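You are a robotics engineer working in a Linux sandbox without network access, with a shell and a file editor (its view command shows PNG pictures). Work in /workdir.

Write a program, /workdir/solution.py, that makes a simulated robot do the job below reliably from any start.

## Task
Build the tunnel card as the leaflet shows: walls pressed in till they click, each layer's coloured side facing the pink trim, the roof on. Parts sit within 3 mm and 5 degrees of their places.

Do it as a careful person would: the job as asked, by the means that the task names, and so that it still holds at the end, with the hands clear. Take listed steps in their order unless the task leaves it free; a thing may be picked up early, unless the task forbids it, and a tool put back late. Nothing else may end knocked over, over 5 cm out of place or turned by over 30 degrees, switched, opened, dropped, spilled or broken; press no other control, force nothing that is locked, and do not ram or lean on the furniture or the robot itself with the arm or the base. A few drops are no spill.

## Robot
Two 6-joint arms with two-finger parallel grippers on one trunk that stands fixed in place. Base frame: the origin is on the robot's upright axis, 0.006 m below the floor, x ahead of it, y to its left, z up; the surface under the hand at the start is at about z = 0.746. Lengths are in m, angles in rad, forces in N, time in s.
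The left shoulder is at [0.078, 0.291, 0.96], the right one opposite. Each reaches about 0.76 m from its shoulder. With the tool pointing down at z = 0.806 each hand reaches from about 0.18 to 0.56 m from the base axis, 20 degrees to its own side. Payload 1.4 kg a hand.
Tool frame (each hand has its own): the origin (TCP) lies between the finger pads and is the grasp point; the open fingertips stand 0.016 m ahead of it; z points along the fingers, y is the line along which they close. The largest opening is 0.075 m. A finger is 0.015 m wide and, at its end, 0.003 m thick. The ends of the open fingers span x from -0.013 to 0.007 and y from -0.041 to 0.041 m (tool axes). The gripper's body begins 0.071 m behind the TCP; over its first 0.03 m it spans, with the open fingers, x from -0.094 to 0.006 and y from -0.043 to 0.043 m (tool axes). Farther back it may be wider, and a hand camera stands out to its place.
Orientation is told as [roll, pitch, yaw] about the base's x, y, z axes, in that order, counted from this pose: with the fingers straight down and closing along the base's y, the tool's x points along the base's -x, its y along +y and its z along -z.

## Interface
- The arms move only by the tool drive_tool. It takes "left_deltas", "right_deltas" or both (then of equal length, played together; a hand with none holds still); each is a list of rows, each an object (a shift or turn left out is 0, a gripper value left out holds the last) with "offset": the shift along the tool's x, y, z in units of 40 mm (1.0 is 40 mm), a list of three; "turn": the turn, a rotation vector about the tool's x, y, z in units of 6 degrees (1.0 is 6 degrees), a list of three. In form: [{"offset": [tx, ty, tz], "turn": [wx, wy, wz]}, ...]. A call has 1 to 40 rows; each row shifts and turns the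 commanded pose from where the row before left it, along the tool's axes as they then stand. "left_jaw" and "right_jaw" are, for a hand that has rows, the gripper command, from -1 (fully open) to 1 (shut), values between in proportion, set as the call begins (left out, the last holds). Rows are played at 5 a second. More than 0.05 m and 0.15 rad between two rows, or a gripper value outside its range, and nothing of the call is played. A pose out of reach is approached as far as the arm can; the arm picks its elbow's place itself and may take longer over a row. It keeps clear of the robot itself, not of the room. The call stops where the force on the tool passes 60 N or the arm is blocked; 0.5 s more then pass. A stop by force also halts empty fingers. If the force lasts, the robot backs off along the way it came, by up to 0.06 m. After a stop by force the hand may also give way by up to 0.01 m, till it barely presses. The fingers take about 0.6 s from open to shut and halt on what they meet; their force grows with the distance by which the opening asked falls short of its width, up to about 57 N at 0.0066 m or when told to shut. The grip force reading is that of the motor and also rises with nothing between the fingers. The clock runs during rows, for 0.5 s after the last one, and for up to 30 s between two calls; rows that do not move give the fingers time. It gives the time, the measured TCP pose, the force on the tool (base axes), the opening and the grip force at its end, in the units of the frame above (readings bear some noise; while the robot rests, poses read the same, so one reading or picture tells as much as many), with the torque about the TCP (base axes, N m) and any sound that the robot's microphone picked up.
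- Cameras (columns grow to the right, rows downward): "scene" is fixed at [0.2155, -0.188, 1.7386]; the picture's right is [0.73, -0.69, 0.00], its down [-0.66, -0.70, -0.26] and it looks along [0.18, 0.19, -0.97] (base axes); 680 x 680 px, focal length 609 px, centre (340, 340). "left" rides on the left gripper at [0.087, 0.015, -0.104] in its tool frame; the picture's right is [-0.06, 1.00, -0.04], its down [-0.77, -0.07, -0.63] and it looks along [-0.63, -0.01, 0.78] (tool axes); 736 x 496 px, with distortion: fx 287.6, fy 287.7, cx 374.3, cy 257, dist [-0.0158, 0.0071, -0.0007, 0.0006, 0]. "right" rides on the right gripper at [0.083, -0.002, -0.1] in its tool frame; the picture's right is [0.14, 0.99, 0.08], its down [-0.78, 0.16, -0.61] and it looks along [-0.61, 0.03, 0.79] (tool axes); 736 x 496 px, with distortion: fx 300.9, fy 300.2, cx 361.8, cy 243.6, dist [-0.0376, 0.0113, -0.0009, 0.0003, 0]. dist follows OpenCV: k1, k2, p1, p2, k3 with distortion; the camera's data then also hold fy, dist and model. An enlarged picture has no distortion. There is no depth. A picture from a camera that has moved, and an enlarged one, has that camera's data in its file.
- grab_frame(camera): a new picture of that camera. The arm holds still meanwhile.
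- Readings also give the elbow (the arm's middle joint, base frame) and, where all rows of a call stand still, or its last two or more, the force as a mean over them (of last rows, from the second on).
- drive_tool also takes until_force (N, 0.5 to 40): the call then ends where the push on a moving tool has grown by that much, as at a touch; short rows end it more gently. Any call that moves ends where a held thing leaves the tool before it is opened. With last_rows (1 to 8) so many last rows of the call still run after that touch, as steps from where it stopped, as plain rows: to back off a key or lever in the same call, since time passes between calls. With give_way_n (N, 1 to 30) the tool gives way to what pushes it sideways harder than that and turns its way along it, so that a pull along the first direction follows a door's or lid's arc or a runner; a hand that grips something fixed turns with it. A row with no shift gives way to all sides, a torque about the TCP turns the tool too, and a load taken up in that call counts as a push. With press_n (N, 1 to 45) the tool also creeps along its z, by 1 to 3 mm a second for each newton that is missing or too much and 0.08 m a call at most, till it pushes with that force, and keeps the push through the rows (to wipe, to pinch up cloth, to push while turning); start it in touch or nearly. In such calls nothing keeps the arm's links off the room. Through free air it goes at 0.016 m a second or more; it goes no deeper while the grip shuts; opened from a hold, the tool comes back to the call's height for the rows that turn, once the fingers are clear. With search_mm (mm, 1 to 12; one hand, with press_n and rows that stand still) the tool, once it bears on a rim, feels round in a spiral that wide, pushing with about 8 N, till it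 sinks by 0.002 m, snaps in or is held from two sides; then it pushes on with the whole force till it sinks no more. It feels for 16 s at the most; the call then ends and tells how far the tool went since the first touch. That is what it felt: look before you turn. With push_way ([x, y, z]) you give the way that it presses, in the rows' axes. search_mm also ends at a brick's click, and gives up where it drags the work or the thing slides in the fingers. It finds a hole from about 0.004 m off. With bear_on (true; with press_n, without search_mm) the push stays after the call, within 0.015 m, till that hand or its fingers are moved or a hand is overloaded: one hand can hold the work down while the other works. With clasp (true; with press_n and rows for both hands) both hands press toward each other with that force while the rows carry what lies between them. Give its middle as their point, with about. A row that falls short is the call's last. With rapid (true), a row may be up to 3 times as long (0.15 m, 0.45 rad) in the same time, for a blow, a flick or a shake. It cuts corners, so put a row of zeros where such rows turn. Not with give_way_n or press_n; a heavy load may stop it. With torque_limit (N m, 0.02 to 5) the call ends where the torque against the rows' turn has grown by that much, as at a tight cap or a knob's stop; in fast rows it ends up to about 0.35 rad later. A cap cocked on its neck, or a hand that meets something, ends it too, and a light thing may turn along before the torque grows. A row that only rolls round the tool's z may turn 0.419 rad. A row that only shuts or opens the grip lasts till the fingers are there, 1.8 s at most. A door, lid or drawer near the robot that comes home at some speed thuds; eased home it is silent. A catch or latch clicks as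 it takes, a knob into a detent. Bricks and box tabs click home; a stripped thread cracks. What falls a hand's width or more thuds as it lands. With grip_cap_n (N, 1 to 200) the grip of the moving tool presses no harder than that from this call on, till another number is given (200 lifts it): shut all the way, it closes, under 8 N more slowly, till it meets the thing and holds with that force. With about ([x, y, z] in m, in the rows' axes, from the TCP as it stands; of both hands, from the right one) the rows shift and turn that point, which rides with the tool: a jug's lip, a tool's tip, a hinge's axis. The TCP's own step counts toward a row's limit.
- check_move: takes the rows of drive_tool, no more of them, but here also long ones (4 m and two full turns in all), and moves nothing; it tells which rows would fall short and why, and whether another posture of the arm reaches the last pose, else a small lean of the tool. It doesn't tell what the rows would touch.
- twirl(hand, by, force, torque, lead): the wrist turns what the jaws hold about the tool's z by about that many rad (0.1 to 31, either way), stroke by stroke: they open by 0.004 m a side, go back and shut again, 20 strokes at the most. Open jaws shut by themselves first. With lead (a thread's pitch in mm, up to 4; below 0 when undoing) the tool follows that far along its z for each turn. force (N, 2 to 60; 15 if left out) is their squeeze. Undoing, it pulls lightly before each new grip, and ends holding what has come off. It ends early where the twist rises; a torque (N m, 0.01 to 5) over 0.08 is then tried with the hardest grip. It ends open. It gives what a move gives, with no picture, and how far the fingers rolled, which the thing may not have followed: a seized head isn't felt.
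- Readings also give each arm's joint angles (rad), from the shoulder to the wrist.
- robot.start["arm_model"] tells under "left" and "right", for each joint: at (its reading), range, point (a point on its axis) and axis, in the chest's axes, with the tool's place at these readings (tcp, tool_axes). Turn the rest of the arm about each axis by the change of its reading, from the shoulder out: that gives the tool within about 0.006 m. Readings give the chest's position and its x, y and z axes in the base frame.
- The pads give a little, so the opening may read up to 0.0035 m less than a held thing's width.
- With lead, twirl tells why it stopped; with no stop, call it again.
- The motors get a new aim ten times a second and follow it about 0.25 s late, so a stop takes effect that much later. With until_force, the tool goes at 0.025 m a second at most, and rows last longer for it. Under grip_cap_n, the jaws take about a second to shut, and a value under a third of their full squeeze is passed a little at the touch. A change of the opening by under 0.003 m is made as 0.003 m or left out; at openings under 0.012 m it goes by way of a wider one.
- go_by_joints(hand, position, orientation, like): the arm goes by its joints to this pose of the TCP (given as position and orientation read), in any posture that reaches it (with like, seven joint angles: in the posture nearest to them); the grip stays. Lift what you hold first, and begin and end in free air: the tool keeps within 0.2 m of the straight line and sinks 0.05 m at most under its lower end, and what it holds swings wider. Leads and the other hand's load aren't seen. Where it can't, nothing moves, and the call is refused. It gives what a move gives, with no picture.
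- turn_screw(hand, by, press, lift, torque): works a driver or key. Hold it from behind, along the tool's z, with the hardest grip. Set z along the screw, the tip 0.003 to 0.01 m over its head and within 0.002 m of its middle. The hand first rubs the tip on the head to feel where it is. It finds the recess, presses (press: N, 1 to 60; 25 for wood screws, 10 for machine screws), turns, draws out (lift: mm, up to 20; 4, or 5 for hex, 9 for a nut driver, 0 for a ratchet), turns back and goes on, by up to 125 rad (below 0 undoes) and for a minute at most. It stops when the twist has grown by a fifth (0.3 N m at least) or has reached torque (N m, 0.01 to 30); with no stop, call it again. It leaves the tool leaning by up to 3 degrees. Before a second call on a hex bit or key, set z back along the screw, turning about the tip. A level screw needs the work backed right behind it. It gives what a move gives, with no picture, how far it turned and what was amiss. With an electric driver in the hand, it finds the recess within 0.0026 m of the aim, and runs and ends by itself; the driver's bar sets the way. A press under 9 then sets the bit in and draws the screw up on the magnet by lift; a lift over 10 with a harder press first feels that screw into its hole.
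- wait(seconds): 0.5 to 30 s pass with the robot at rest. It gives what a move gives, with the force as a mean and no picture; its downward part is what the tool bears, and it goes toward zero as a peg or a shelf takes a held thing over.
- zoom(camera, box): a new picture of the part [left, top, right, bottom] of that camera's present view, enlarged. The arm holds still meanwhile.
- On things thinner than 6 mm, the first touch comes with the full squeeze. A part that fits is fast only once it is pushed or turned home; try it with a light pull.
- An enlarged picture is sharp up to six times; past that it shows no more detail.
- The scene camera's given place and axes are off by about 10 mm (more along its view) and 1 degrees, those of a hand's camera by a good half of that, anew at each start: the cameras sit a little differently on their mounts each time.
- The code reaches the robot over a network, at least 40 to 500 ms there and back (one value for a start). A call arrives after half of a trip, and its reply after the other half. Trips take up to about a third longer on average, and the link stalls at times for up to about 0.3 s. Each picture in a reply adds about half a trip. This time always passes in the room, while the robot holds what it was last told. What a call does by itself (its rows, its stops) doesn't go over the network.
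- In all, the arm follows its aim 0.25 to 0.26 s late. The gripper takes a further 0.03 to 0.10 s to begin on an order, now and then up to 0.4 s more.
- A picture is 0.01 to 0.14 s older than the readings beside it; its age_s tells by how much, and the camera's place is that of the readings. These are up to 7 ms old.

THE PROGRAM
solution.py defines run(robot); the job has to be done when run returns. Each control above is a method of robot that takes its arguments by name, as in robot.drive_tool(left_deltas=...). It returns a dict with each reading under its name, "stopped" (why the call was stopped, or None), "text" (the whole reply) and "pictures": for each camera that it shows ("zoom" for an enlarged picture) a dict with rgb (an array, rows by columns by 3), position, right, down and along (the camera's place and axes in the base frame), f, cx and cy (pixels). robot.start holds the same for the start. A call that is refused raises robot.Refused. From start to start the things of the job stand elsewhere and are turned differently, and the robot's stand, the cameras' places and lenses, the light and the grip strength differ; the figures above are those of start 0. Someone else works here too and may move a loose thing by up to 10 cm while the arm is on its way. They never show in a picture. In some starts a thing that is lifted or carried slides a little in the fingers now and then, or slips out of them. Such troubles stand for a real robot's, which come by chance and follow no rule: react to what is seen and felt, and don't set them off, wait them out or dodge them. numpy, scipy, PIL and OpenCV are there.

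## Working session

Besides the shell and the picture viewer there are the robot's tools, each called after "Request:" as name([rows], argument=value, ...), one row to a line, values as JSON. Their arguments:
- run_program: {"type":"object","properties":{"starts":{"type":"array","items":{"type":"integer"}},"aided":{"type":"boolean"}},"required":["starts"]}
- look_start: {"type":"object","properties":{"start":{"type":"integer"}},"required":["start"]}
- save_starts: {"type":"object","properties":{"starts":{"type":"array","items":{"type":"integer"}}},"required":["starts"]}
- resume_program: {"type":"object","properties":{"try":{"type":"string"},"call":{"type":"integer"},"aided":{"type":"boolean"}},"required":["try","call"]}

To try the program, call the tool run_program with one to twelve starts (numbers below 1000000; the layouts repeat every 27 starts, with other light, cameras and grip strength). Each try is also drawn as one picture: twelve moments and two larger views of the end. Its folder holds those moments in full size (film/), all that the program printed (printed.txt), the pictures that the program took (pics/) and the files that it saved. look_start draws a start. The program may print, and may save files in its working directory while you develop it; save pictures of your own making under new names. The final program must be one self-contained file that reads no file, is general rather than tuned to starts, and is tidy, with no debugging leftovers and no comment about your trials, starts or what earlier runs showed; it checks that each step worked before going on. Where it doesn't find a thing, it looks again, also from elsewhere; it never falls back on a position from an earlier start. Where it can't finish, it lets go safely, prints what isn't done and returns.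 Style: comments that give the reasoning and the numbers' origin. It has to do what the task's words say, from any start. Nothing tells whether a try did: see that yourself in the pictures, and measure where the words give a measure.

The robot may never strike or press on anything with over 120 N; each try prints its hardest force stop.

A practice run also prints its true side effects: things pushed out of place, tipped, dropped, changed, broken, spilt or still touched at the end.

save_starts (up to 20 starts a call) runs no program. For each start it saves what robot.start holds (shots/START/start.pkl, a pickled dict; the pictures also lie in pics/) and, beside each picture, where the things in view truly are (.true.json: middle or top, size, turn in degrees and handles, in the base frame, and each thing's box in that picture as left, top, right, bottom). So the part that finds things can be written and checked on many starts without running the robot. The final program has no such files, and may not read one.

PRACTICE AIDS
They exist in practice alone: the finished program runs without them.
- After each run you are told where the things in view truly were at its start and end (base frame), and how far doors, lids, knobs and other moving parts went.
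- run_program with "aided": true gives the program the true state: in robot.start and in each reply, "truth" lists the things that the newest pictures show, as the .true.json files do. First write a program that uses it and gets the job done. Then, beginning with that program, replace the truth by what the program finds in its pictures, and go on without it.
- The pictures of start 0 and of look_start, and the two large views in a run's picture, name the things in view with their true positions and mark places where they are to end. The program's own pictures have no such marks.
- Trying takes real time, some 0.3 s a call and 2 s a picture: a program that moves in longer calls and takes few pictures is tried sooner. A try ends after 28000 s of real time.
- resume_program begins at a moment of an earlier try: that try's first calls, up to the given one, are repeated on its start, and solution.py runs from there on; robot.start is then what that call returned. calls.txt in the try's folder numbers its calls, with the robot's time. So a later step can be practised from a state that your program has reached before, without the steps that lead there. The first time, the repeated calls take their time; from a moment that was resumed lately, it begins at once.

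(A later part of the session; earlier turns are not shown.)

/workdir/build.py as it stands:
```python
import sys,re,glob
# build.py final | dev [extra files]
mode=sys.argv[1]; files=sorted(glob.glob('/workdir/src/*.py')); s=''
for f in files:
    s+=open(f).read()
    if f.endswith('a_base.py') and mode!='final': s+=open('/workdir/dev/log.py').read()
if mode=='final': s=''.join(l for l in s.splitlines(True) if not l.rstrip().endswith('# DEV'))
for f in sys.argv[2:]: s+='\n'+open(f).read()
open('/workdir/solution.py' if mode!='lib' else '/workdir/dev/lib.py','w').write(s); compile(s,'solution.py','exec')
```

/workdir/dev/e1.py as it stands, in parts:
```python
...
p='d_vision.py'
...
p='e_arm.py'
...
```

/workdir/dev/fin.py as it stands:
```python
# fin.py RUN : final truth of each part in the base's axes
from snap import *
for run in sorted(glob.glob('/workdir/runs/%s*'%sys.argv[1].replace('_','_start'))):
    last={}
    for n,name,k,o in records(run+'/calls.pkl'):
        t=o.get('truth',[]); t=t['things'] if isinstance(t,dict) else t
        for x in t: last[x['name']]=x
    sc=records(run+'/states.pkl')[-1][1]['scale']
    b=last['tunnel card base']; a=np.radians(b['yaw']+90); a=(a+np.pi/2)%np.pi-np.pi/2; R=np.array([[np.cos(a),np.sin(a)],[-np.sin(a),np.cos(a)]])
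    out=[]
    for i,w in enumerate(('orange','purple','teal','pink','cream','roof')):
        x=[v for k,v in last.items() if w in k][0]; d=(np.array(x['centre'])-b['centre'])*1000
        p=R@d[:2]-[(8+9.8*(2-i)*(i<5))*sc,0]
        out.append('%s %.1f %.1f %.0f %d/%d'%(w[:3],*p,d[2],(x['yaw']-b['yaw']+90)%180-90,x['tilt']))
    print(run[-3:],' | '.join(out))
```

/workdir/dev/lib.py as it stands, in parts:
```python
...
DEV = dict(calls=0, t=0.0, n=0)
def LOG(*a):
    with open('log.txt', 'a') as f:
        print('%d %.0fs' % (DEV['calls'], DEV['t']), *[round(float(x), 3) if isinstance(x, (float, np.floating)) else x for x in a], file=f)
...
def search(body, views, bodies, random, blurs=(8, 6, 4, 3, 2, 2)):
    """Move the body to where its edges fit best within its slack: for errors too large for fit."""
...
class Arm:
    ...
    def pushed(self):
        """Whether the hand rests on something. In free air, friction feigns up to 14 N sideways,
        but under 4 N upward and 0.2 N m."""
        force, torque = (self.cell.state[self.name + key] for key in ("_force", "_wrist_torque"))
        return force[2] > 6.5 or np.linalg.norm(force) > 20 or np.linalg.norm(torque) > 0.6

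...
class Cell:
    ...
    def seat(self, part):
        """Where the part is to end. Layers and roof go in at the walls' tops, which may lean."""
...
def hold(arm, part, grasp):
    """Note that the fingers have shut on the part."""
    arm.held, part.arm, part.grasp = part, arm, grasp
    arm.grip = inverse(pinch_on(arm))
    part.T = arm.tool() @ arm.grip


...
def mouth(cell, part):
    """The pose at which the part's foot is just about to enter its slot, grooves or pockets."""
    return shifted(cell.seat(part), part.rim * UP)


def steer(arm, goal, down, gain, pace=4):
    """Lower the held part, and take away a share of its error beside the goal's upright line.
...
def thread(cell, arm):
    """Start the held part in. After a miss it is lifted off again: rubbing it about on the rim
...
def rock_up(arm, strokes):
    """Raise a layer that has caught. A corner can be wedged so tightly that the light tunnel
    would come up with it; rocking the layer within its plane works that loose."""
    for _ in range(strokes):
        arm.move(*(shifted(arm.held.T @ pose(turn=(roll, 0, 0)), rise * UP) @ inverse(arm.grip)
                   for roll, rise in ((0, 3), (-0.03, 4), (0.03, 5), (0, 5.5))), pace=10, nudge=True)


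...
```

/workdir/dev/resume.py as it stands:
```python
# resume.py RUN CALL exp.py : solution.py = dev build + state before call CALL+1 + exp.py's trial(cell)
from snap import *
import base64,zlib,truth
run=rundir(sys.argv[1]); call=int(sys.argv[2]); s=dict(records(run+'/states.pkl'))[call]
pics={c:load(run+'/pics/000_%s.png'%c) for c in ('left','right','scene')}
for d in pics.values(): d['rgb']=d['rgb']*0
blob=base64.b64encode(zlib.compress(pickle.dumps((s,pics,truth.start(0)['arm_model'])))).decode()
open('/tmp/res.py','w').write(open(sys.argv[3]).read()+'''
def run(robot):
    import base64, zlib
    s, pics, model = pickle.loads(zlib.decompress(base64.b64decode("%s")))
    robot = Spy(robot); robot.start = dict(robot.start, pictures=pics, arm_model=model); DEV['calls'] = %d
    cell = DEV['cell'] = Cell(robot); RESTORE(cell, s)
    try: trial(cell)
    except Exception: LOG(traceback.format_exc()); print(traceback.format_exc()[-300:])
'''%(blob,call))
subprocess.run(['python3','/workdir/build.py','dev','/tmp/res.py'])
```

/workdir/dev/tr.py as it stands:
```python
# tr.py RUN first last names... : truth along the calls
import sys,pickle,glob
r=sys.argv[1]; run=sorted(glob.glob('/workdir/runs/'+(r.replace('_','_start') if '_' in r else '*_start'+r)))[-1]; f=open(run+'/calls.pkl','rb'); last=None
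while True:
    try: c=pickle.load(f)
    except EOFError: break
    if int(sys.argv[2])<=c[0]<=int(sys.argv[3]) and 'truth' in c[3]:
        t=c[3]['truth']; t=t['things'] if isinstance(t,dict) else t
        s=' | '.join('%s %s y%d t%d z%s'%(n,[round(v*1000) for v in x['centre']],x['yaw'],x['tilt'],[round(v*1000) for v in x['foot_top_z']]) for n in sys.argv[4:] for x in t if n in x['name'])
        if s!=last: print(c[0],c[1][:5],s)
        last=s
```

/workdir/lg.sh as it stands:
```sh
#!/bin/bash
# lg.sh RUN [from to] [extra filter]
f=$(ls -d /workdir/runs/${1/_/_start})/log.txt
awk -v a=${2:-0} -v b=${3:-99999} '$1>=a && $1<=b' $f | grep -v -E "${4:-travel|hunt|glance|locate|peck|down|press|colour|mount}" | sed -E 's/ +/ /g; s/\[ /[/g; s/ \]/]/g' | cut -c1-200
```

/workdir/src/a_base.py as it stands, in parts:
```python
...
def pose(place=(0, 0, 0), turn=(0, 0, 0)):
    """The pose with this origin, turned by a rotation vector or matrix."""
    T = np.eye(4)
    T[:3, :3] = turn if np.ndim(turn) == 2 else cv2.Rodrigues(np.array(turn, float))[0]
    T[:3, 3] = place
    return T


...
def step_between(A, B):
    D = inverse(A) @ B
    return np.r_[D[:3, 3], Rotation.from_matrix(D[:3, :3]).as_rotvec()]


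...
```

```bash
cd /workdir && (cd dev; OMP_NUM_THREADS=1 python3 fin.py 085); grep -H "heard: pop" runs/0[6-9]*/log.txt | cut -c1-120; for r in 160 158; do echo == $r; grep -E "PRESSED|IN |SLID|CAUGHT|PLACED|TROUBLE|LOOSEN|plan" runs/085_start$r/log.txt | sed -E 's/ +/ /g' | cut -c1-175; done
```

```text
108 ora 0.1 -0.1 49 0/0 | pur 0.6 0.3 42 0/0 | tea 1.2 0.6 44 0/0 | pin 0.7 0.9 48 -1/0 | cre 0.3 0.2 50 -1/0 | roo 0.2 -0.4 100 0/0
158 ora 0.6 0.6 49 0/0 | pur 1.0 0.4 42 0/0 | tea 0.3 -0.7 44 0/1 | pin -0.3 0.2 48 0/0 | cre 0.1 -0.0 50 0/0 | roo 0.3 -0.7 99 0/0
160 ora 0.5 0.0 51 0/0 | pur -0.8 0.0 43 0/0 | tea 1.0 0.0 46 0/0 | pin 0.8 0.0 49 0/0 | cre 0.6 0.0 51 0/0 | roo -1.0 0.0 103 0/0
runs/062_start108/log.txt:252 349s   TEXT ['heard: pop'] None
runs/067_start127/log.txt:225 367s   TEXT ['heard: pop'] None
== 160
26 45s plan left wall 3.833 left (-2 0 86|t10 to-0)
52 89s IN left wall 0
63 104s PRESSED left wall 30 1.092 1
69 108s PLACED left wall 0.905 [ 0.1 0.21 0.15 0.17 -0.12 0.08] base [ 0.34 0.25 -0.23] bow 0.01
69 108s plan right wall 3.04 right (-2 0 86|t5 to-0)
110 165s IN right wall 1
122 186s PRESSED right wall 33 3.438 1
128 190s PLACED right wall 0.882 [ 0.08 -0.13 0.11 -0.17 -0.08 -0.06] base [ 0.62 0.36 -0.11] bow 0.015
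128 190s plan orange layer 4.41 right (0 0 81|t34 to90)
156 232s IN orange layer 0
185 264s SLID orange layer 0 20 89:-0.1,1.0,-0.5 86:-1.3,0.4,-0.4 82:-1.7,0.9,-1.3 80:-1.0,0.1,-0.6 77:-1.2,0.1,-0.0 74:-0.9,-0.2,0.1 72:-0.8,-0.2,1.0 69:-0.9,-0.4,0.3 65:0.5,
191 268s PLACED orange layer 0.948 [-0.09 0.07 0.21 0.02 0.15 0.01] base [ 1.32 -1.09 -0.59] bow 0.146
191 268s plan purple layer 5.077 left (0 0 81|t50 to-90)
216 307s IN purple layer 0
238 331s SLID purple layer 0 26 87:0.0,-0.2,0.5 85:0.7,0.2,1.5 82:-0.5,-0.2,1.2 80:0.1,-0.2,1.6 76:0.2,0.0,1.0 73:-0.3,-0.2,0.7 68:-0.6,0.5,-1.2 66:-1.2,0.3,-0.1 61:-0.8,0.2,-
244 336s PLACED purple layer 0.895 [-0.6 0.5 0.12 0.04 0.08 -0.12] base [ 1.43 -1.03 -0.64] bow -0.063
244 336s plan teal layer 4.261 right (0 0 81|t42 to90)
269 378s IN teal layer 0
294 405s SLID teal layer 0 29 88:-0.1,0.1,-0.6 85:-0.4,0.1,-0.2 82:-0.5,0.5,0.0 80:-0.5,0.2,0.4 77:-0.1,-0.4,0.6 74:-0.0,-0.4,0.9 70:-0.1,-0.4,-0.3 67:-0.0,-0.9,-0.7 64:-0.6,-
300 409s PLACED teal layer 0.941 [ 0.36 0.64 0.23 0.06 -0.49 0.17] base [ 1.32 -1.32 -0.51] bow 0.083
300 409s plan pink layer 4.015 right (0 0 81|t26 to90)
323 446s IN pink layer 0
336 461s CAUGHT pink layer 0 [-4.4, -1.9, 1.9] 86:0.1,0.2,-0.9 83:-0.1,0.2,-0.8 80:-0.1,0.1,-0.1 80:-0.6,1.3,2.6 76:-0.6,0.5,1.1 74:-0.3,0.9,1.8 71:-0.6,0.8,1.1 68:-0.3,0.7,0.
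361 488s SLID pink layer 1 29 78:-0.4,-0.4,-0.9 75:-0.8,-0.7,-0.5 73:-0.6,-1.0,0.0 70:-0.7,-0.4,-0.0 66:-0.6,-1.2,-0.9 63:-0.9,-0.9,-0.4 60:-1.0,-0.5,-0.2 56:-0.8,-0.9,-1.3 54
367 492s PLACED pink layer 0.846 [-0.8 0.14 0.29 -0.01 0.35 0.11] base [ 1.02 -3.35 -0.39] bow -1.358
367 492s plan cream layer 4.281 left (0 0 81|t34 to-90)
394 535s IN cream layer 0
416 559s SLID cream layer 0 29 87:-0.3,0.9,-1.7 84:-0.3,0.7,-1.5 82:-0.4,0.4,0.3 79:-0.3,-0.2,0.4 76:-0.6,0.5,-0.3 71:0.1,0.7,-1.6 69:0.4,-0.2,-0.5 66:-0.2,0.3,-0.9 64:0.1,0.0
422 564s PLACED cream layer 0.921 [-0.08 0.55 0.06 -0.01 0.06 -0.15] base [ 1.18 -3.33 -0.46] bow -0.058
422 564s plan roof 6.265 right (0 -20 13|t16 to90)
445 609s IN roof 0
448 615s PRESSED roof 6 0.874 0
454 620s PLACED roof 0.937 [-0.63 0.36 0.22 -0.04 -0.03 0.03] base [ 0.88 -3.41 -0.31] bow -0.685
== 158
26 42s plan left wall 2.899 left (-2 0 86|t5 to-0)
66 104s IN left wall 1
72 114s PRESSED left wall 15 1.21 1
78 118s PLACED left wall 0.887 [ 0.08 0.05 -0.04 0.04 -0.05 0.12] base [-0.25 -0.47 0. ] bow 0.042
78 118s plan right wall 3.398 right (-2 0 86|t10 to-0)
102 159s IN right wall 0
109 170s PRESSED right wall 18 1.366 1
115 174s PLACED right wall 0.888 [ 0.07 -0.17 0.14 -0.17 -0.16 0.12] base [-0.29 -0.85 -0.11] bow -0.054
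115 174s plan orange layer 4.127 left (0 0 81|t42 to-90)
141 213s IN orange layer 0
166 241s SLID orange layer 0 20 87:0.2,-1.2,-0.4 83:0.8,0.1,-1.5 81:0.6,-0.0,-0.7 78:0.4,0.1,-0.5 75:0.4,-0.3,0.4 73:0.0,-0.1,1.1 71:0.2,-0.2,1.2 68:-0.2,-0.2,0.9 64:-0.1,-0.2
172 245s PLACED orange layer 0.936 [ 0.38 -0.15 0.11 -0.06 0.28 0.08] base [ 0.07 -0.43 0.09] bow 0.672
172 245s plan purple layer 4.107 left (0 0 81|t26 to-90)
205 293s IN purple layer 0
209 298s CAUGHT purple layer 0 [4.1, -0.9, 9.4] 89:-0.4,-0.7,0.6 89:1.2,-1.2,2.9
247 387s IN purple layer 1
249 390s CAUGHT purple layer 1 [5.3, -0.8, 7.4] 89:0.7,0.0,0.4 88:1.8,-0.7,2.1
269 410s IN purple layer 0
274 417s CAUGHT purple layer 2 [3.6, -3.1, 0.5] 86:-2.3,1.4,-2.1
336 540s IN purple layer 2
339 544s CAUGHT purple layer 3 [0.9, 1.5, 7.3] 93:2.1,-0.6,1.1 90:0.3,0.9,1.1 88:-0.8,1.0,1.9
377 618s IN purple layer 1
384 627s CAUGHT purple layer 4 [-5.2, 2.5, 2.2] 90:0.3,-0.5,1.6 87:-2.2,-0.4,1.9 83:-4.4,-1.8,0.2
420 693s IN purple layer 1
445 720s SLID purple layer 5 29 87:-0.9,0.7,-2.1 85:0.1,-0.1,-0.3 80:-1.0,-0.2,-1.8 79:-1.3,-0.9,0.3 77:-0.7,-0.4,0.8 74:-0.3,-0.5,1.4 72:-0.4,-0.6,1.2 68:-0.1,-0.2,0.2 65:1.2
451 724s PLACED purple layer 0.96 [ 0.07 -0.02 0.25 -0. -0.14 -0. ] base [20.42 19.64 2. ] bow -0.479
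451 724s plan teal layer 3.712 left (0 0 81|t26 to-90)
497 786s IN teal layer 1
520 812s SLID teal layer 0 29 87:-1.0,1.1,-0.5 85:-0.9,0.8,0.6 82:-0.6,0.2,0.2 75:-1.1,0.4,-3.1 74:-0.9,0.4,-1.0 71:-1.1,0.4,-0.8 68:-0.7,-0.1,-0.1 65:-1.1,0.6,-0.1 63:-1.3,-0
526 817s PLACED teal layer 0.923 [-0.05 1.2 27.93 0.91 0.14 0.49] base [21.29 18.9 2.1 ] bow -0.124
539 839s SLID teal layer 0 29 32:-0.7,-0.2,1.3 27:-0.5,-0.1,-1.7
539 839s LOOSEN teal layer [-0.49 -0.74 26.72 -0.26 -0.08 -0.08]
545 843s PLACED teal layer 0.96 [-0.07 -0.45 0.29 -0.16 -0.5 -0.06] base [22.03 17.78 1.78] bow -1.006
545 843s plan pink layer 4.59 right (0 0 81|t42 to90)
573 886s IN pink layer 0
596 911s SLID pink layer 0 29 87:-1.1,-0.6,-1.3 85:-0.5,-0.2,-0.0 81:-1.5,-0.6,-1.5 80:-1.1,-0.1,0.6 77:-0.9,0.0,1.2 73:-0.6,-0.5,-0.1 71:-0.6,-0.8,0.2 66:0.4,-1.0,-1.5 62:-0.
602 915s PLACED pink layer 0.927 [-0.16 -0.08 0.01 0.13 -0.24 0.37] base [21.97 16.32 1.89] bow -0.471
602 915s plan cream layer 3.544 left (0 0 81|t26 to-90)
632 964s IN cream layer 0
653 987s SLID cream layer 0 32 89:-0.5,0.3,0.1 86:-0.1,0.6,0.2 83:-0.4,0.3,0.0 80:-0.1,0.6,0.3 77:-0.1,0.5,0.1 73:-0.4,-0.0,-0.7 71:-0.2,-0.0,0.1 68:0.0,0.2,-0.3 65:0.4,0.3,0.
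659 991s PLACED cream layer 0.941 [ 0.21 -0.01 0.07 -0.02 -0.17 -0.22] base [22. 15.83 1.9 ] bow -0.319
659 991s plan roof 6.837 right (0 0 13|t40 to90)
683 1034s IN roof 0
686 1041s PRESSED roof 6 0.648 0
692 1045s PLACED roof 0.844 [ 0.23 -0.86 -0.02 0. 0.01 0.09] base [22.02 15.54 1.83] bow 0.135
```

```bash
cd /workdir && ./lg.sh 085_158 172 280 "travel|hunt|glance|locate|colour|mount" | cut -c1-165; cd dev; OMP_NUM_THREADS=1 python3 snap.py 085_158 | tr '\n' ';' | cut -c1-1500
```

```text
172 245s scan [0.99 0.93 0.53 0.39 0.42 0.37 0.43 0.37 0.38 0.4 0.48 0.59 0.5]
172 245s PLACED orange layer 0.936 [0.38 -0.15 0.11 -0.06 0.28 0.08] base [0.07 -0.43 0.09] bow 0.672
172 245s plan purple layer 4.107 left (0 0 81|t26 to-90)
180 264s closed 2.3 [0.41 1.4 -0.64 -0.18 0.03 0.03]
185 273s watch purple layer 0.796 [-0.45 -2.28 29.11 -0.34 0.01 -0.56] slid [0.05 0.03 0.8 -0.2 0. -0.23] base [-0.04 -0.36 0.14] bend 0.254
189 277s watch purple layer 0.923 [-1.81 0.37 4.33 0.29 0.18 -0.15] slid [-0.06 0.07 -0.21 0.11 0.03 -0.03] base [-0.03 -0.33 0.05] bend 0.337
190 279s peck 4.6 [-1.16 0.97 4.64 0.29 0.18 -0.03] [-2.9, 0.2, -0.8]
191 280s peck 4.4 [1.79 0.15 4.36 0.01 -0.18 0.26] [-5.3, 1.7, -1.5]
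192 281s peck 4.4 [1.47 -0.15 4.36 0.01 -0.18 0.14] [-1.3, 0.6, -0.4]
193 282s peck 2.3 [-1.07 1.2 2.27 0.23 0.13 0.22] [6.9, -3.7, 1.1]
194 284s peck 3.3 [0.04 0.27 3.31 0.12 -0.02 0.07] [2.2, -2.2, 0.6]
195 285s peck 1.2 [-1.23 1. 1.22 0.23 0.18 0.03] [6.2, -4.1, 0.9]
196 286s peck 3.5 [1.41 -0.82 3.53 -0.1 -0.23 0.05] [2.1, -0.7, 1.8]
197 287s peck 1.9 [-0.57 0.98 0.08 0.23 0.08 0.13] [5.5, -3.5, 1.6]
198 288s peck 0.3 [-0.25 0.29 -0.12 0.12 -0.02 0.07] [1.0, 0.2, 0.3]
199 289s peck -1.3 [-0.26 -0.02 -1.47 0.12 -0.02 0.07] [3.7, -1.5, 1.7]
200 290s peck -2.9 [-0.25 -0.02 -3.76 0.12 -0.02 0.07] [2.9, -1.2, 1.6]
201 291s peck -4.5 [0.55 0.93 -4.81 -0.15 0.07 -0.22] [4.6, -1.9, 2.3]
202 292s peck -6.1 [0.36 -0.53 -5.34 -0.15 0.08 -0.28] [-3.3, 2.1, 0.4]
203 293s peck -7.7 [-0.28 0.38 -7.31 -0.04 0.13 -0.18] [2.3, -1.0, 2.0]
205 293s watch purple layer 0.903 [-0.19 0.28 -6.69 -0.07 0.11 -0.2] slid [0.27 -0.1 0.27 0.01 -0.02 0.02] base [-0.02 -0.38 0.11] bend 0.32
205 293s IN purple layer 0
209 298s CAUGHT purple layer 0 [4.1, -0.9, 9.4] 89:-0.4,-0.7,0.6 89:1.2,-1.2,2.9
217 307s by parts [0.54 0.54 0.54 0.55 0.55 0.56 0.56 0.56]
217 307s by parts [0.4 0.4 0.41 0.41 0.42 0.42 0.42 0.44]
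217 307s watch purple layer 0.827 [-6.07 -0.18 5.76 0.29 0.51 1.66] slid [-5.34 0.13 -0.2 0.07 0.27 -1.79] base [-3.33 1.51 -4.25] bend 3.005
218 326s peck 7.8 [-0.79 -1. 7.77 -0.14 -0.22 0.29] [-4.3, 1.9, -2.3]
219 327s peck 5.8 [-0.38 -1.83 5.8 -0.37 -0.28 0.37] [1.8, -1.4, 1.7]
220 328s peck 3.5 [1.34 -1.61 3.49 -0.41 -0.23 -0.12] [-7.6, 3.1, -2.5]
221 329s peck 3.2 [0.71 -1.4 3.18 -0.25 -0.07 -0.08] [-7.2, 3.2, -2.3]
222 330s peck 3.1 [0.91 -0.89 3.08 -0.25 -0.07 0.03] [-1.7, 0.2, -0.2]
223 332s peck 3.1 [-0.95 0.09 0.8 -0.15 0.23 -0.06] [6.3, -3.9, 2.4]
224 333s peck 3.1 [-0.37 0.41 0.9 0.09 0.04 -0.01] [-2.6, -0.1, -1.6]
225 334s peck 1.5 [-0.57 0.09 0.28 0.09 0.04 -0.01] [3.7, -1.6, 1.8]
226 335s peck -0.1 [-0.33 0.38 0.17 0.14 0.09 -0.04] [5.8, -3.2, 3.5]
227 336s peck -1.7 [1.39 -0.96 -1.61 -0.01 -0.32 -0.06] [5.0, -2.3, 2.8]
228 337s peck -3.3 [2.66 -1.78 -3.59 -0.23 -0.48 -0.05] [5.9, -4.0, 3.8]
231 338s by parts [0.47 0.47 0.47 0.47 0.47 0.47 0.47 0.47]
231 338s by parts [0.41 0.41 0.41 0.41 0.41 0.41 0.42 0.42]
231 338s watch purple layer 0.484 [10.08 -5.35 -2.2 -0.9 -0.67 3.44] slid [5.46 -4.88 0.24 -0.63 -0.28 3.37] base [-2.18 1.49 -4.58] bend 3.507
236 360s by parts [0.58 0.58 0.58 0.58 0.58 0.58 0.58 0.58]
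236 360s by parts [0.45 0.46 0.46 0.46 0.5 0.5 0.5 0.51]
236 360s watch purple layer 0.907 [-2.98 2.54 6.46 -0.13 -0.19 -4.5] slid [4.85 0.07 0.02 -0.05 -0.23 1.3] base [5.69 -3.43 2.56] bend 0.413
237 378s peck 10.2 [-1.44 1.27 10.23 -0.03 -0.02 -1.56] [-7.6, 4.8, -2.6]
238 379s peck 4.1 [-1.35 0.82 4.1 -0.11 0.18 -0.57] [-0.1, -0.1, 1.8]
239 380s peck 3.7 [-0.32 0.7 3.71 0.17 -0.01 -0.06] [2.3, -1.3, 1.4]
240 381s peck 2.2 [0.36 0.12 2.24 0.17 -0.01 -0.06] [-6.3, 3.5, -1.4]
241 382s peck 0.6 [0.38 0.22 0.89 0.17 -0.01 -0.06] [3.0, -1.3, 1.6]
242 384s peck -1.0 [0.38 -0.18 -0.04 0.17 -0.11 -0.01] [1.7, -0.7, 2.2]
243 384s peck -2.6 [-0.24 0.47 -2.96 0.16 0.09 0.17] [4.4, -2.0, 2.7]
244 386s peck -4.2 [-0.83 0.17 -4.84 0.21 0.2 0.24] [5.5, -1.8, 3.5]
245 387s peck -5.8 [-0.23 -0.09 -6.27 0.04 -0.01 0.22] [2.7, -0.9, 1.4]
247 387s watch purple layer 0.909 [-0.25 -0.31 -6.06 0.04 -0.1 0.21] slid [-0.21 0.03 0.42 -0.02 0. -0.09] base [5.7 -3.49 2.59] bend 0.418
247 387s IN purple layer 1
249 390s CAUGHT purple layer 1 [5.3, -0.8, 7.4] 89:0.7,0.0,0.4 88:1.8,-0.7,2.1
257 398s watch purple layer 0.904 [0.18 -1.72 7.1 -0.13 0.16 0.37] slid [0.1 0.12 -0.25 -0. 0.06 -0.75] base [4.27 -3.97 1.14] bend 0.666
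258 401s peck 2.6 [-0.36 0.41 2.64 -0.07 0.16 0.08] [5.3, -2.5, 0.3]
259 402s peck 2.4 [-0.06 0. 2.43 -0.12 0.16 0.03] [1.0, -1.6, 0.4]
260 403s peck 2.0 [0.79 -0.25 2.02 -0.12 0.06 0.02] [4.3, -2.8, 1.3]
261 404s peck 2.0 [-0.7 0.13 0.05 -0.06 0.11 -0.01] [8.1, -3.5, 1.2]
262 405s peck 0.4 [-0.09 -0.17 -0.56 -0.11 -0.05 -0.05] [3.7, -2.7, 0.2]
263 406s peck -1.2 [-0.7 0.6 -3.69 -0.18 0.15 0.08] [6.2, -3.4, 0.6]
264 407s peck -2.8 [-0.37 -0.88 -4.29 -0.05 -0.25 -0.11] [6.4, -3.5, 0.9]
265 408s peck -4.4 [0.11 -0.61 -5.75 -0.05 -0.2 -0.08] [5.3, -2.3, 1.6]
266 409s peck -6.0 [0.39 -1.04 -5.55 -0.05 -0.2 -0.08] [-3.4, 1.9, 0.3]
267 410s peck -7.6 [0.14 0.28 -6.99 0.06 -0.25 0.06] [1.1, -0.3, 1.7]
269 410s watch purple layer 0.885 [0.05 0.7 -6.09 0.01 -0.21 0.26] slid [-1.07 -0.11 -0.03 -0.02 0.03 0.12] base [4.24 -4.02 1.2] bend 0.464
269 410s IN purple layer 0
274 417s CAUGHT purple layer 2 [3.6, -3.1, 0.5] 86:-2.3,1.4,-2.1
[(0, 'there layer', 26), (1, 'there layer', 26), (2, 'there layer', 26), (3, 'there layer', 26), (4, 'there layer', 26), (5, 'survey', 26), (6, 'there left wall', 29), (7, 'watch left wall', 37), (8, 'watch left wall', 41), (9, 'watch left wall', 54), (10, 'watch left wall', 66), (11, 'placed left wall', 78), (12, 'there right wall', 81), (13, 'watch right wall', 88), (14, 'watch right wall', 92), (15, 'watch right wall', 102), (16, 'placed right wall', 115), (17, 'there orange layer', 118), (18, 'watch orange layer', 127), (19, 'watch orange layer', 131), (20, 'watch orange layer', 141), (21, 'placed orange layer', 172), (22, 'there purple layer', 175), (23, 'watch purple layer', 185), (24, 'watch purple layer', 189), (25, 'watch purple layer', 205), (26, 'no tunnel', 217), (27, 'watch purple layer', 217), (28, 'no tunnel', 231), (29, 'watch purple layer',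 231), (30, 'watch purple layer', 236), (31, 'watch purple layer', 247), (32, 'watch purple layer', 257), (33, 'watch purple layer', 269), (34, 'no tunnel', 280), (35, 'no tunnel', 282), (36, 'watch purple layer', 282), (37, 'no tunnel', 301), (38, 'watch purple layer', 301), (39, 'watch purple layer', 317), (40, 'watch purple layer', 322), (41, 'watch purple layer', 336), (42, 'no tunnel', 347), (43, 'watch purple layer', 347), (44, 'watch purple layer', 360), (45, 'watch purple layer', 365), (46, 'watch purple layer', 377), (47, 'no tunnel', 392), (48, 'watch purple layer', 392), (49, 'watch purple layer', 406), (50, 'wat
```

```bash
cd /workdir && ./lg.sh 085_158 209 236 "travel|peck|colour|mount" | cut -c1-165; cd dev; python3 tr.py 085_158 205 236 base purple;  OMP_NUM_THREADS=1 python3 snap.py 085_158 26 27 >/dev/null
```

```text
209 298s CAUGHT purple layer 0 [4.1, -0.9, 9.4] 89:-0.4,-0.7,0.6 89:1.2,-1.2,2.9
215 307s glance right 0.876 [0.01 -0.41 0.19 -0.08 0. -0.01] 0.962
215 307s locate tunnel [0.47 0.54 0.44] [-1.86 1.77 0.03 -0. 0.01 -2.76] [-1.83 2.16 0.03 -0. 0.01 -2.87]
217 307s by parts [0.54 0.54 0.54 0.55 0.55 0.56 0.56 0.56]
217 307s by parts [0.4 0.4 0.41 0.41 0.42 0.42 0.42 0.44]
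217 307s locate tunnel [0.29 0.32 0.32] [-3.13 2.1 0.07 -0.03 -0.18 -4.85] [-1.29 0.26 0.07 -0.03 -0.18 -2.1]
217 307s locate purple layer [0.66 0.79 0.79 0.78 0.78 0.78] [18.2 1.59 114.28 0.25 0.53 0.02] [0.69 0.86 -1.29 0.06 0.2 -0.11]
217 307s watch purple layer 0.827 [-6.07 -0.18 5.76 0.29 0.51 1.66] slid [-5.34 0.13 -0.2 0.07 0.27 -1.79] base [-3.33 1.51 -4.25] bend 3.005
231 338s by parts [0.47 0.47 0.47 0.47 0.47 0.47 0.47 0.47]
231 338s by parts [0.41 0.41 0.41 0.41 0.41 0.41 0.42 0.42]
231 338s locate tunnel [0.19 0.3 0.29] [-0.1 -2.19 0.1 -0.03 -0.09 -2.99] [3.5 -3.45 0.1 -0.03 -0.09 1.26]
231 338s locate purple layer [0.4 0.47 0.44 0.4 0.45 0.4] [25.45 -6.47 106.77 -0.91 -0.64 -1.69] [-0.88 -4.47 0.8 -0.65 0.03 -0.21]
231 338s locate purple layer [0.41 0.43 0.4 0.41 0.41 0.42] [25.79 -3.73 106.99 -0.1 -0.7 -1.66] [-0.61 -1.72 1.03 0.16 -0.02 -0.18]
231 338s locate purple layer [0.39 0.44 0.44 0.46 0.41 0.3 0.37 0.4 0.42 0.41 0.41] [26.61 -2.86 104.95 -1.67 -0.77 -1.28] [0.16 -0.82 -1.01 -1.41 -0.1 0.2]
231 338s watch purple layer 0.484 [10.08 -5.35 -2.2 -0.9 -0.67 3.44] slid [5.46 -4.88 0.24 -0.63 -0.28 3.37] base [-2.18 1.49 -4.58] bend 3.507
234 360s glance right 0.895 [0.42 -0.11 -0.05 -0.06 -0.03 -0.03] 0.962
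234 360s locate tunnel [0.42 0.4 0.53] [3.72 0.71 0.04 -0.01 0.02 -1.21] [5.94 -0.31 0.04 -0.01 0.02 3.36]
236 360s by parts [0.58 0.58 0.58 0.58 0.58 0.58 0.58 0.58]
236 360s by parts [0.45 0.46 0.46 0.46 0.5 0.5 0.5 0.51]
236 360s locate tunnel [0.37 0.89] [5.64 -3.53 -0.1 0.03 -0.02 2.57] [2.01 -4.2 -0.1 0.03 -0.02 3.78]
236 360s locate purple layer [0.75 0.9] [22.82 -0.47 115.4 -0.06 -0.18 -1.45] [0.02 1.41 -0.25 -0.01 0.06 0.03]
236 360s watch purple layer 0.907 [-2.98 2.54 6.46 -0.13 -0.19 -4.5] slid [4.85 0.07 0.02 -0.05 -0.23 1.3] base [5.69 -3.43 2.56] bend 0.413
205 zoom base [439, 32, 744] y-87 t0 z[738, 750] | purple [456, 33, 872] y-87 t0 z[818, 926]
207 drive base [439, 32, 744] y-87 t0 z[738, 750] | purple [457, 32, 873] y-87 t0 z[819, 927]
208 drive base [439, 32, 744] y-87 t0 z[738, 750] | purple [456, 32, 872] y-87 t6 z[819, 925]
209 drive base [439, 32, 744] y-87 t0 z[738, 750] | purple [458, 32, 872] y-87 t6 z[819, 925]
210 drive base [439, 31, 744] y-87 t0 z[738, 750] | purple [457, 32, 872] y-87 t6 z[819, 925]
211 drive base [439, 31, 744] y-88 t0 z[738, 750] | purple [456, 31, 874] y-87 t1 z[819, 928]
212 drive base [437, 29, 747] y-89 t2 z[738, 756] | purple [454, 33, 879] y-87 t1 z[824, 933]
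213 drive base [436, 26, 750] y-91 t5 z[738, 762] | purple [452, 33, 884] y-87 t4 z[830, 939]
214 drive base [435, 25, 751] y-92 t5 z[738, 763] | purple [451, 33, 885] y-87 t4 z[831, 939]
218 drive base [439, 21, 752] y-90 t6 z[738, 766] | purple [456, 32, 887] y-88 t5 z[833, 941]
219 drive base [440, 22, 751] y-89 t5 z[738, 764] | purple [457, 31, 885] y-88 t4 z[832, 939]
220 drive base [443, 23, 750] y-87 t4 z[738, 761] | purple [461, 32, 883] y-89 t4 z[829, 937]
221 drive base [443, 24, 750] y-87 t4 z[738, 761] | purple [461, 32, 883] y-89 t2 z[829, 936]
222 drive base [443, 24, 749] y-87 t4 z[738, 761] | purple [461, 32, 883] y-89 t2 z[829, 936]
223 drive base [443, 27, 748] y-86 t3 z[738, 757] | purple [460, 33, 880] y-89 t1 z[826, 934]
224 drive base [444, 28, 748] y-85 t3 z[738, 757] | purple [461, 34, 880] y-89 t1 z[826, 934]
225 drive base [444, 28, 747] y-85 t3 z[738, 757] | purple [461, 34, 880] y-89 t1 z[826, 934]
227 drive base [444, 28, 747] y-85 t2 z[738, 755] | purple [463, 33, 878] y-89 t3 z[824, 932]
228 drive base [444, 28, 746] y-85 t1 z[738, 753] | purple [465, 32, 877] y-89 t5 z[823, 930]
229 drive base [444, 28, 746] y-85 t2 z[738, 754] | purple [465, 33, 877] y-89 t4 z[823, 931]
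232 drive base [445, 29, 744] y-85 t0 z[738, 750] | purple [459, 34, 881] y-89 t0 z[827, 935]
233 drive base [445, 29, 744] y-85 t0 z[738, 750] | purple [459, 33, 885] y-89 t0 z[831, 939]
```

View /workdir/m.png

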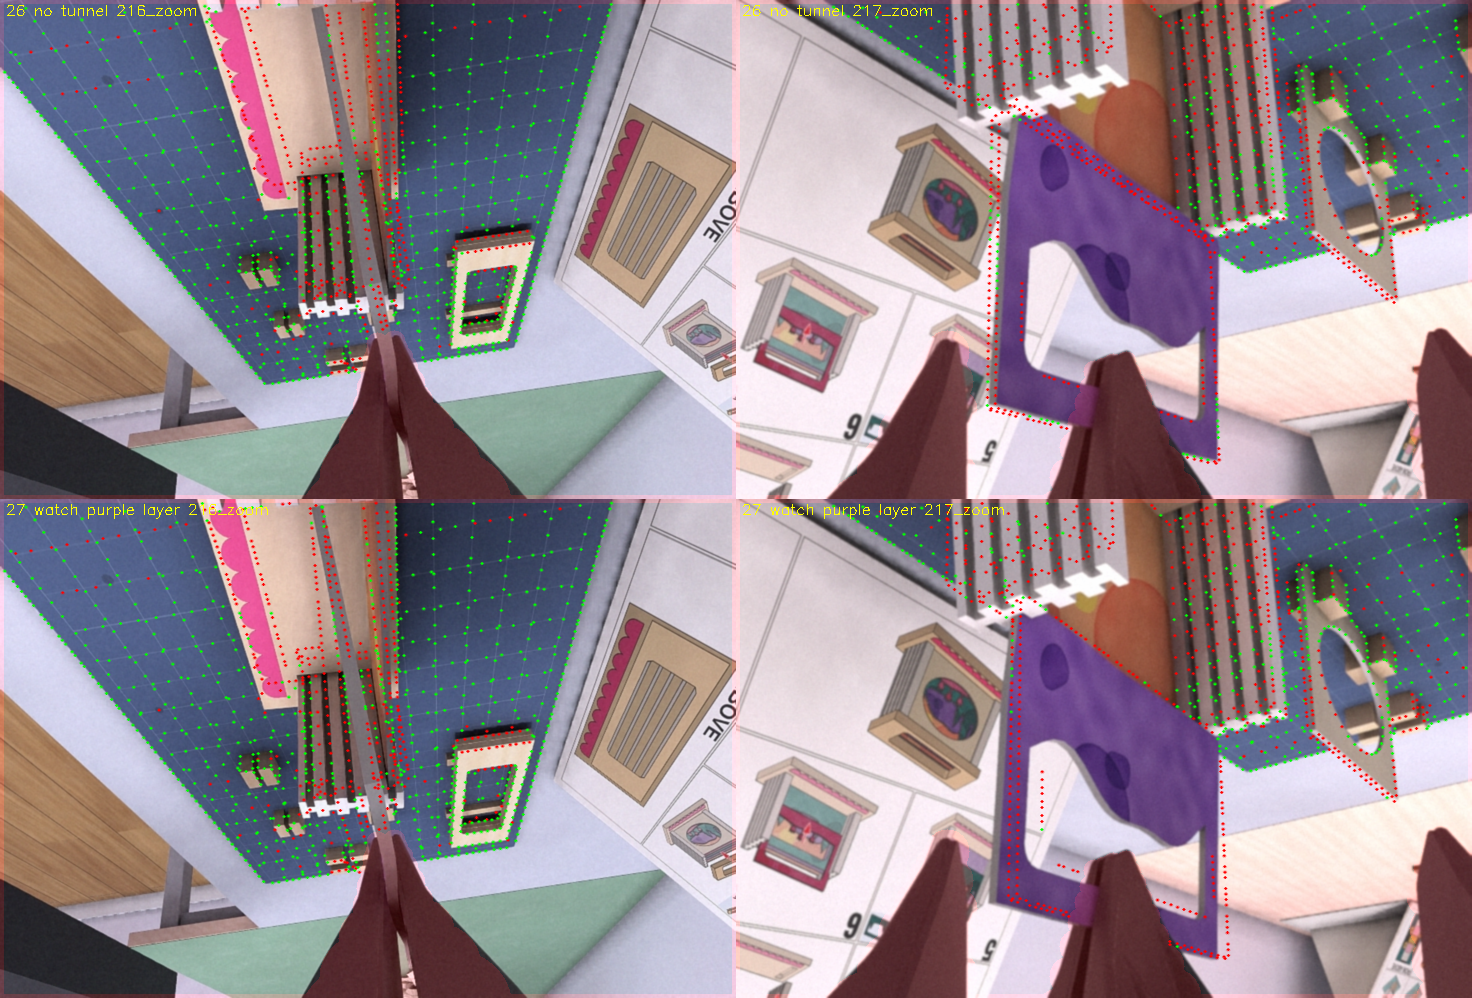

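```bash
cd /workdir && cat > dev/catch.py <<'E'
import sys,glob,re,collections
rows=collections.defaultdict(list); n=collections.Counter()
for pat in sys.argv[1:]:
  for f in sorted(glob.glob('/workdir/runs/%s*/log.txt'%pat)):
    for l in open(f):
        m=re.match(r'(\d+) \S+ (CAUGHT|SLID) (\w+) layer (\d+)',l)
        if not m: continue
        tr=re.findall(r'(\d+):(\S+),(\S+),(\S+)',l)
        if m[2]=='SLID': n[m[3]]+=1
        else:
            F=re.search(r'\[(.*)\]',l)[1].split(',')[2]
            rows[m[3]].append((int(tr[-1][0]),f.split('/')[3].replace('start',''),m[1],m[4],'Fz'+F,' '.join('%s:%s,%s,%s'%t for t in tr[-3:])))
for k in rows:
    print(k,'slid',n[k],'caught',len(rows[k]))
    for r in sorted(rows[k],reverse=True): print('  ',*r)
print(n)
E
python3 dev/catch.py 074 081 085
```

```text
purple slid 27 caught 20
   89 085_158 209 0 Fz 9.4 89:-0.4,-0.7,0.6 89:1.2,-1.2,2.9
   89 081_153 265 0 Fz 7.3 89:-0.7,-1.1,1.3 89:1.4,-2.2,3.2
   89 081_145 195 0 Fz 5.1 91:1.6,-1.3,1.0 90:0.8,-1.9,2.9 89:0.9,-1.9,4.3
   88 085_158 339 3 Fz 7.3 93:2.1,-0.6,1.1 90:0.3,0.9,1.1 88:-0.8,1.0,1.9
   88 085_158 249 1 Fz 7.4 89:0.7,0.0,0.4 88:1.8,-0.7,2.1
   88 081_152 238 1 Fz 1.7 89:1.0,-0.5,0.4 88:3.3,-0.7,2.5
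   88 081_152 197 0 Fz 4.6 88:2.7,-1.7,0.5
   88 074_136 262 1 Fz 7.2 89:0.6,0.6,1.4 88:2.5,-0.9,2.6
   88 074_136 208 0 Fz 8.6 89:0.2,-0.1,0.5 88:-0.9,-1.3,2.1
   87 081_148 216 0 Fz 7.2 89:0.7,0.4,1.1 87:0.1,1.4,2.0
   87 074_137 248 0 Fz 5.6 88:1.9,-1.5,-0.2 87:0.9,-1.1,1.8 87:0.9,-1.4,3.8
   87 074_121 191 0 Fz 7.3 89:-0.2,0.4,1.7 87:-3.0,0.6,2.2
   86 085_158 274 2 Fz 0.5 86:-2.3,1.4,-2.1
   84 081_151 236 0 Fz 1.7 85:-1.3,0.3,-1.3 85:1.7,-0.3,1.7 84:4.2,-0.7,3.8
   83 085_158 384 4 Fz 2.2 90:0.3,-0.5,1.6 87:-2.2,-0.4,1.9 83:-4.4,-1.8,0.2
   74 081_149 252 2 Fz 2.7 76:-0.4,-1.5,1.0 75:1.5,-1.5,2.8 74:4.7,-2.5,4.9
   73 081_149 229 0 Fz 5.6 76:1.5,-0.6,1.4 74:1.7,-1.5,1.9 73:2.4,-1.0,3.4
   67 081_149 243 1 Fz 2.7 70:0.8,0.3,2.6 67:0.6,-0.7,2.3 67:2.9,-1.8,4.6
   66 074_121 220 1 Fz 6.2 71:0.5,0.8,2.1 67:0.8,0.8,0.9 66:5.9,1.1,3.1
   64 074_124 242 0 Fz 1.9 68:0.0,0.0,1.2 67:1.9,-1.0,2.5 64:2.6,-1.6,2.2
teal slid 28 caught 13
   94 074_124 307 0 Fz 6.3 94:2.5,0.8,1.7
   92 074_137 373 3 Fz 3.5 94:0.4,0.3,0.9 93:2.1,0.4,3.0 92:5.1,1.4,4.9
   89 074_141 254 0 Fz 5.3 90:0.2,1.7,1.4 89:1.1,1.8,3.4 89:2.4,2.0,5.3
   89 074_139 261 0 Fz 5.8 90:0.6,1.8,1.3 89:2.7,3.4,3.3
   87 081_148 317 0 Fz 7.8 89:0.4,0.5,1.2 87:3.7,1.6,2.6
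   86 081_147 273 0 Fz 9.2 88:0.4,1.2,1.7 87:0.1,1.4,3.3 86:-1.6,2.8,4.9
   84 074_137 361 2 Fz 2.2 85:1.8,1.5,1.4 84:3.2,3.3,3.1
   83 081_148 361 1 Fz 8.2 85:-1.4,0.3,-1.6 84:-1.7,-0.1,0.5 83:-1.8,1.1,2.4
   72 074_137 351 1 Fz 1.8 74:1.2,0.6,1.5 72:3.3,4.4,2.5
   63 074_137 341 0 Fz 2.7 67:-0.7,-0.3,0.0 64:0.6,0.1,-0.5 63:2.6,1.3,1.7
   58 081_149 375 1 Fz 1.0 58:-2.4,-0.8,-1.8
   49 081_149 365 0 Fz 6.5 51:0.6,-0.2,1.4 50:0.6,1.5,2.9 49:0.8,2.3,4.6
   47 074_124 380 1 Fz 4.0 48:0.5,0.5,-0.2 48:1.5,0.5,2.2 47:2.7,1.8,3.8
pink slid 27 caught 3
   66 085_160 336 0 Fz 1.9 71:-0.6,0.8,1.1 68:-0.3,0.7,0.9 66:3.4,0.8,2.3
   66 074_138 406 0 Fz 5.4 73:-0.3,-0.1,0.1 67:0.5,-0.1,-2.4 66:2.5,-0.2,0.1
   66 074_135 322 0 Fz 6.5 69:-0.3,0.8,0.6 66:0.6,0.3,1.2 66:7.0,1.5,3.1
orange slid 27 caught 1
   66 085_108 132 0 Fz 3.5 68:0.2,0.8,1.6 67:-0.3,1.0,2.5 66:2.0,0.9,3.9
Counter({'teal': 28, 'orange': 27, 'purple': 27, 'pink': 27, 'cream': 27})
```

```bash
cd /workdir && python3 - <<'E'
import glob,re,collections
rows=collections.defaultdict(list); n=collections.Counter()
for f in sorted(glob.glob('/workdir/runs/0[3-8]*/log.txt')):
    seen=set(); run=int(f.split('/')[3][:3])
    for l in open(f):
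        m=re.match(r'(\d+) \S+ PLACED (\w+) layer (\S+) \[([^\]]*)\]',l)
        if not m: continue
        v=[float(x) for x in m[4].split()]
        if len(v)<6: continue
        if m[2] not in seen: n[m[2],run>=70]+=1
        if v[2]>2.5 and float(m[3])>0.7 and (m[2],round(v[2]/3)) not in seen: rows[m[2]].append((round(v[2]),v[1],v[3],run))
        seen.add(m[2]); seen.add((m[2],round(v[2]/3)))
print(n)
for k in rows: print(k,' | '.join('%d y%.1f r%.1f (%d)'%r for r in sorted(rows[k],reverse=True)))
E
python3 dev/catch.py 070 | cut -c1-100 | head -40
```

```text
Counter({('teal', False): 72, ('purple', False): 65, ('orange', False): 59, ('pink', False): 54, ('cream', False): 51, ('orange', True): 37, ('purple', True): 37, ('teal', True): 37, ('pink', True): 36, ('cream', True): 36})
purple 90 y0.6 r-0.5 (47) | 78 y0.2 r-0.9 (38) | 78 y0.2 r-0.9 (35) | 76 y-0.1 r0.3 (35) | 75 y-0.1 r-3.4 (65) | 73 y0.3 r-1.4 (65) | 70 y-1.7 r1.3 (38) | 68 y0.9 r2.6 (31) | 66 y-0.5 r-2.3 (55) | 51 y-0.4 r-1.5 (62) | 5 y0.1 r0.9 (55)
teal 96 y-1.6 r-0.4 (55) | 93 y-0.1 r0.3 (65) | 92 y0.5 r0.5 (62) | 92 y0.2 r0.4 (62) | 91 y0.5 r0.9 (65) | 90 y1.1 r0.1 (39) | 90 y0.3 r-0.1 (55) | 88 y0.4 r0.2 (55) | 86 y1.4 r0.2 (55) | 86 y0.5 r-0.6 (65) | 86 y0.0 r0.7 (65) | 86 y-1.5 r-7.9 (62) | 84 y1.6 r-0.3 (39) | 84 y0.3 r-0.1 (65) | 80 y1.4 r4.2 (43) | 80 y0.7 r0.7 (55) | 79 y0.5 r3.8 (62) | 77 y0.6 r3.7 (55) | 73 y0.2 r0.2 (36) | 72 y0.4 r0.6 (55) | 68 y0.4 r2.2 (55) | 66 y0.6 r2.1 (37) | 66 y0.6 r2.1 (36) | 62 y-0.7 r-1.7 (65) | 59 y0.6 r1.7 (55) | 58 y-0.2 r1.6 (39) | 56 y0.2 r1.6 (62) | 54 y0.7 r1.4 (55) | 54 y0.1 r0.6 (55) | 53 y0.4 r1.4 (39) | 52 y0.7 r1.5 (62) | 52 y-0.7 r-1.4 (47) | 49 y1.1 r1.3 (55) | 49 y0.6 r1.4 (55) | 42 y0.3 r1.1 (65) | 38 y-0.1 r1.0 (62) | 36 y0.8 r1.0 (42) | 34 y0.5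 r0.9 (65) | 33 y0.3 r0.8 (47) | 31 y0.2 r0.9 (39) | 28 y1.2 r0.9 (85) | 16 y0.5 r0.8 (39) | 5 y0.6 r0.7 (74) | 3 y0.3 r0.0 (45) | 3 y-0.3 r0.0 (47)
cream 67 y0.9 r2.5 (39) | 20 y-0.3 r-0.0 (62)
pink 85 y-0.1 r-2.9 (62) | 81 y0.3 r-0.1 (62) | 73 y-0.6 r3.3 (65) | 50 y-0.8 r-1.2 (47) | 23 y0.4 r-0.4 (62)
purple slid 10 caught 4
   90 070_124 281 0 Fz -1.5 90:2.3,-0.5,4.0
   82 070_134 202 0 Fz 5.7 84:-0.1,-0.1,1.2 82:1.6,-0.5,2.6 82:2.8,-0.1,4.7
   82 070_108 177 0 Fz 4.9 84:-0.2,-0.8,1.9 82:0.4,-0.2,3.0 82:3.0,-1.3,5.0
   79 070_124 228 0 Fz 0.5 82:0.6,-0.5,2.2 79:0.6,-0.7,2.4 79:3.7,-1.8,4.3
teal slid 9 caught 23
   89 070_124 347 0 Fz 3.2 91:1.2,0.7,2.6 89:6.9,1.5,3.3
   88 070_127 329 0 Fz 5.5 89:0.3,0.8,0.9 88:3.9,1.8,2.6
   87 070_127 339 2 Fz 4.8 88:-1.9,-0.1,2.4 87:-1.1,0.3,4.3
   87 070_127 334 1 Fz 6.8 89:-2.1,0.8,2.0 87:0.7,2.6,2.8
   86 070_131 304 0 Fz 3.2 90:1.3,0.6,2.5 88:2.3,0.1,3.0 86:2.4,0.4,3.0
   85 070_133 254 1 Fz 5.3 86:-0.6,0.0,1.7 85:3.0,2.9,3.7
   85 070_133 249 0 Fz 3.6 87:-1.3,1.3,-0.8 86:1.6,1.9,1.3 85:3.3,2.4,3.4
   85 070_120 264 1 Fz 1.1 85:-1.8,0.3,2.7 85:-0.5,0.7,4.6
   85 070_120 259 0 Fz 3.9 89:0.5,0.7,0.5 86:1.0,1.0,0.8 85:4.5,3.9,2.4
   73 070_124 357 1 Fz 4.4 76:-1.0,-0.6,-1.5 74:-0.2,-0.7,-0.1 73:2.5,0.9,2.1
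   68 070_120 280 3 Fz 5.7 69:-0.7,1.2,2.2 68:1.9,1.7,4.2
   68 070_120 275 2 Fz 3.6 70:-0.4,-1.2,-1.2 69:0.9,0.2,1.6 68:3.4,1.0,3.4
   54 070_120 295 5 Fz 4.0 54:-0.9,-0.4,2.0 54:-0.4,0.5,4.1
   54 070_120 290 4 Fz 5.4 56:-0.1,-1.3,0.4 55:1.3,0.8,2.0 54:2.8,1.2,3.7
   48 070_121 273 0 Fz 7.2 51:-0.5,-0.9,0.2 49:-0.2,-0.3,1.0 48:1.9,0.6,2.6
   39 070_108 263 2 Fz 4.7 39:0.5,1.2,2.4 39:0.6,1.5,4.3
   38 070_133 296 0 Fz 4.9 41:-1.0,-0.3,-0.9 40:0.4,0.2,1.5 38:2.5,1.1,2.5
   38 070_108 258 1 Fz 7.9 40:0.3,0.6,2.3 38:0.6,1.4,3.4
   38 070_108 253 0 Fz 6.3 40:-0.2,1.7,0.7 39:0.1,2.0,2.8 38:-0.2,2.2,4.4
   36 070_121 287 2 Fz 9.4 37:-0.7,0.2,2.6 36:0.2,0.1,4.3
   36 070_121 282 1 Fz 7.0 41:0.9,0.4,2.1 37:0.5,0.0,1.0 36:0.6,0.6,2.9
   33 070_121 293 3 Fz 7.9 36:-0.2,0.3,1.1 34:0.4,0.3,1.9 33:0.7,1.1,3.0
   32 070_121 298 4 Fz 7.6 34:-0.8,-0.1,2.4 32:-0.2,-0.3,3.5
pink slid 9 caught 2
   87 070_124 464 0 Fz 4.1 89:1.2,1.9,1.6 87:3.3,2.4,2.6
   86 070_124 408 0 Fz 4.5 89:-0.4,0.2,0.5 86:5.9,2.0,0.6
cream slid 9 caught 1
   89 070_128 364 0 Fz -1.7 89:3.3,0.2,2.7
Counter({'orange': 10, 'purple': 10, 'teal': 9, 'pink': 9, 'cream': 9})
```

```bash
cd /workdir/dev && cat > x3.py <<'E'
NAME='purple'
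def tb(cell):
    t = cell.state.get('truth', []); t = t['things'] if isinstance(t, dict) else t
    return [([round(v * 1000) for v in x['centre']], x['tilt']) for x in t if 'base' in x['name']]
def trial(cell):
    part = [p for p in cell.parts if NAME in p.name][0]; arm = part.arm; arm.held = part
    for rep in range(7):
      for side in (1, -1):
        part.place[1, 3] = 0.3 * side
        thread(cell, arm)
        hold(arm, part, part.grasp)
        ok = lower2(arm, cell.seat(part) @ pose((0, 0.6 * side, 58)), side)
        print(side, ok, DEV['trace'][-1], end=' ')
        LOG('RES', side, ok, *DEV['trace'])
        if not ok: rock_up(arm, 3)
        for _ in range(20):
            if step_between(mouth(cell, part), part.T)[2] < 4: steer(arm, mouth(cell, part), -5, 0.4)
        for _ in range(4):
            if tb(cell)[0][1] > 0: print('HOOK', end=' '); rock_up(arm, 1)
        print(tb(cell))
def lower2(arm, goal, side):
    off = step_between(goal, arm.held.T)
    for _ in range(4):
        if abs(off[0]) > 0.8 or -side * off[1] > 0.4:
            off = steer(arm, goal, 0, 0.7)
    lag = -1
    DEV['trace'] = []
    while off[2] > 2:
        before, off = off, steer(arm, goal, 3, 0.4)
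        lag = 0.8 * lag + off[2] - before[2] + 3
        DEV['trace'].append('%.0f:%.1f,%.1f,%.1f' % (off[2] + goal[2, 3] - 12, off[0], off[1], lag))
        if lag > 3.5 or arm.pushed() or abs(off[0]) > max(2.3, abs(before[0])):
            return False
    return True
E
OMP_NUM_THREADS=1 python3 resume.py 085_158 185 x3.py && echo ok
```

```text
ok
```

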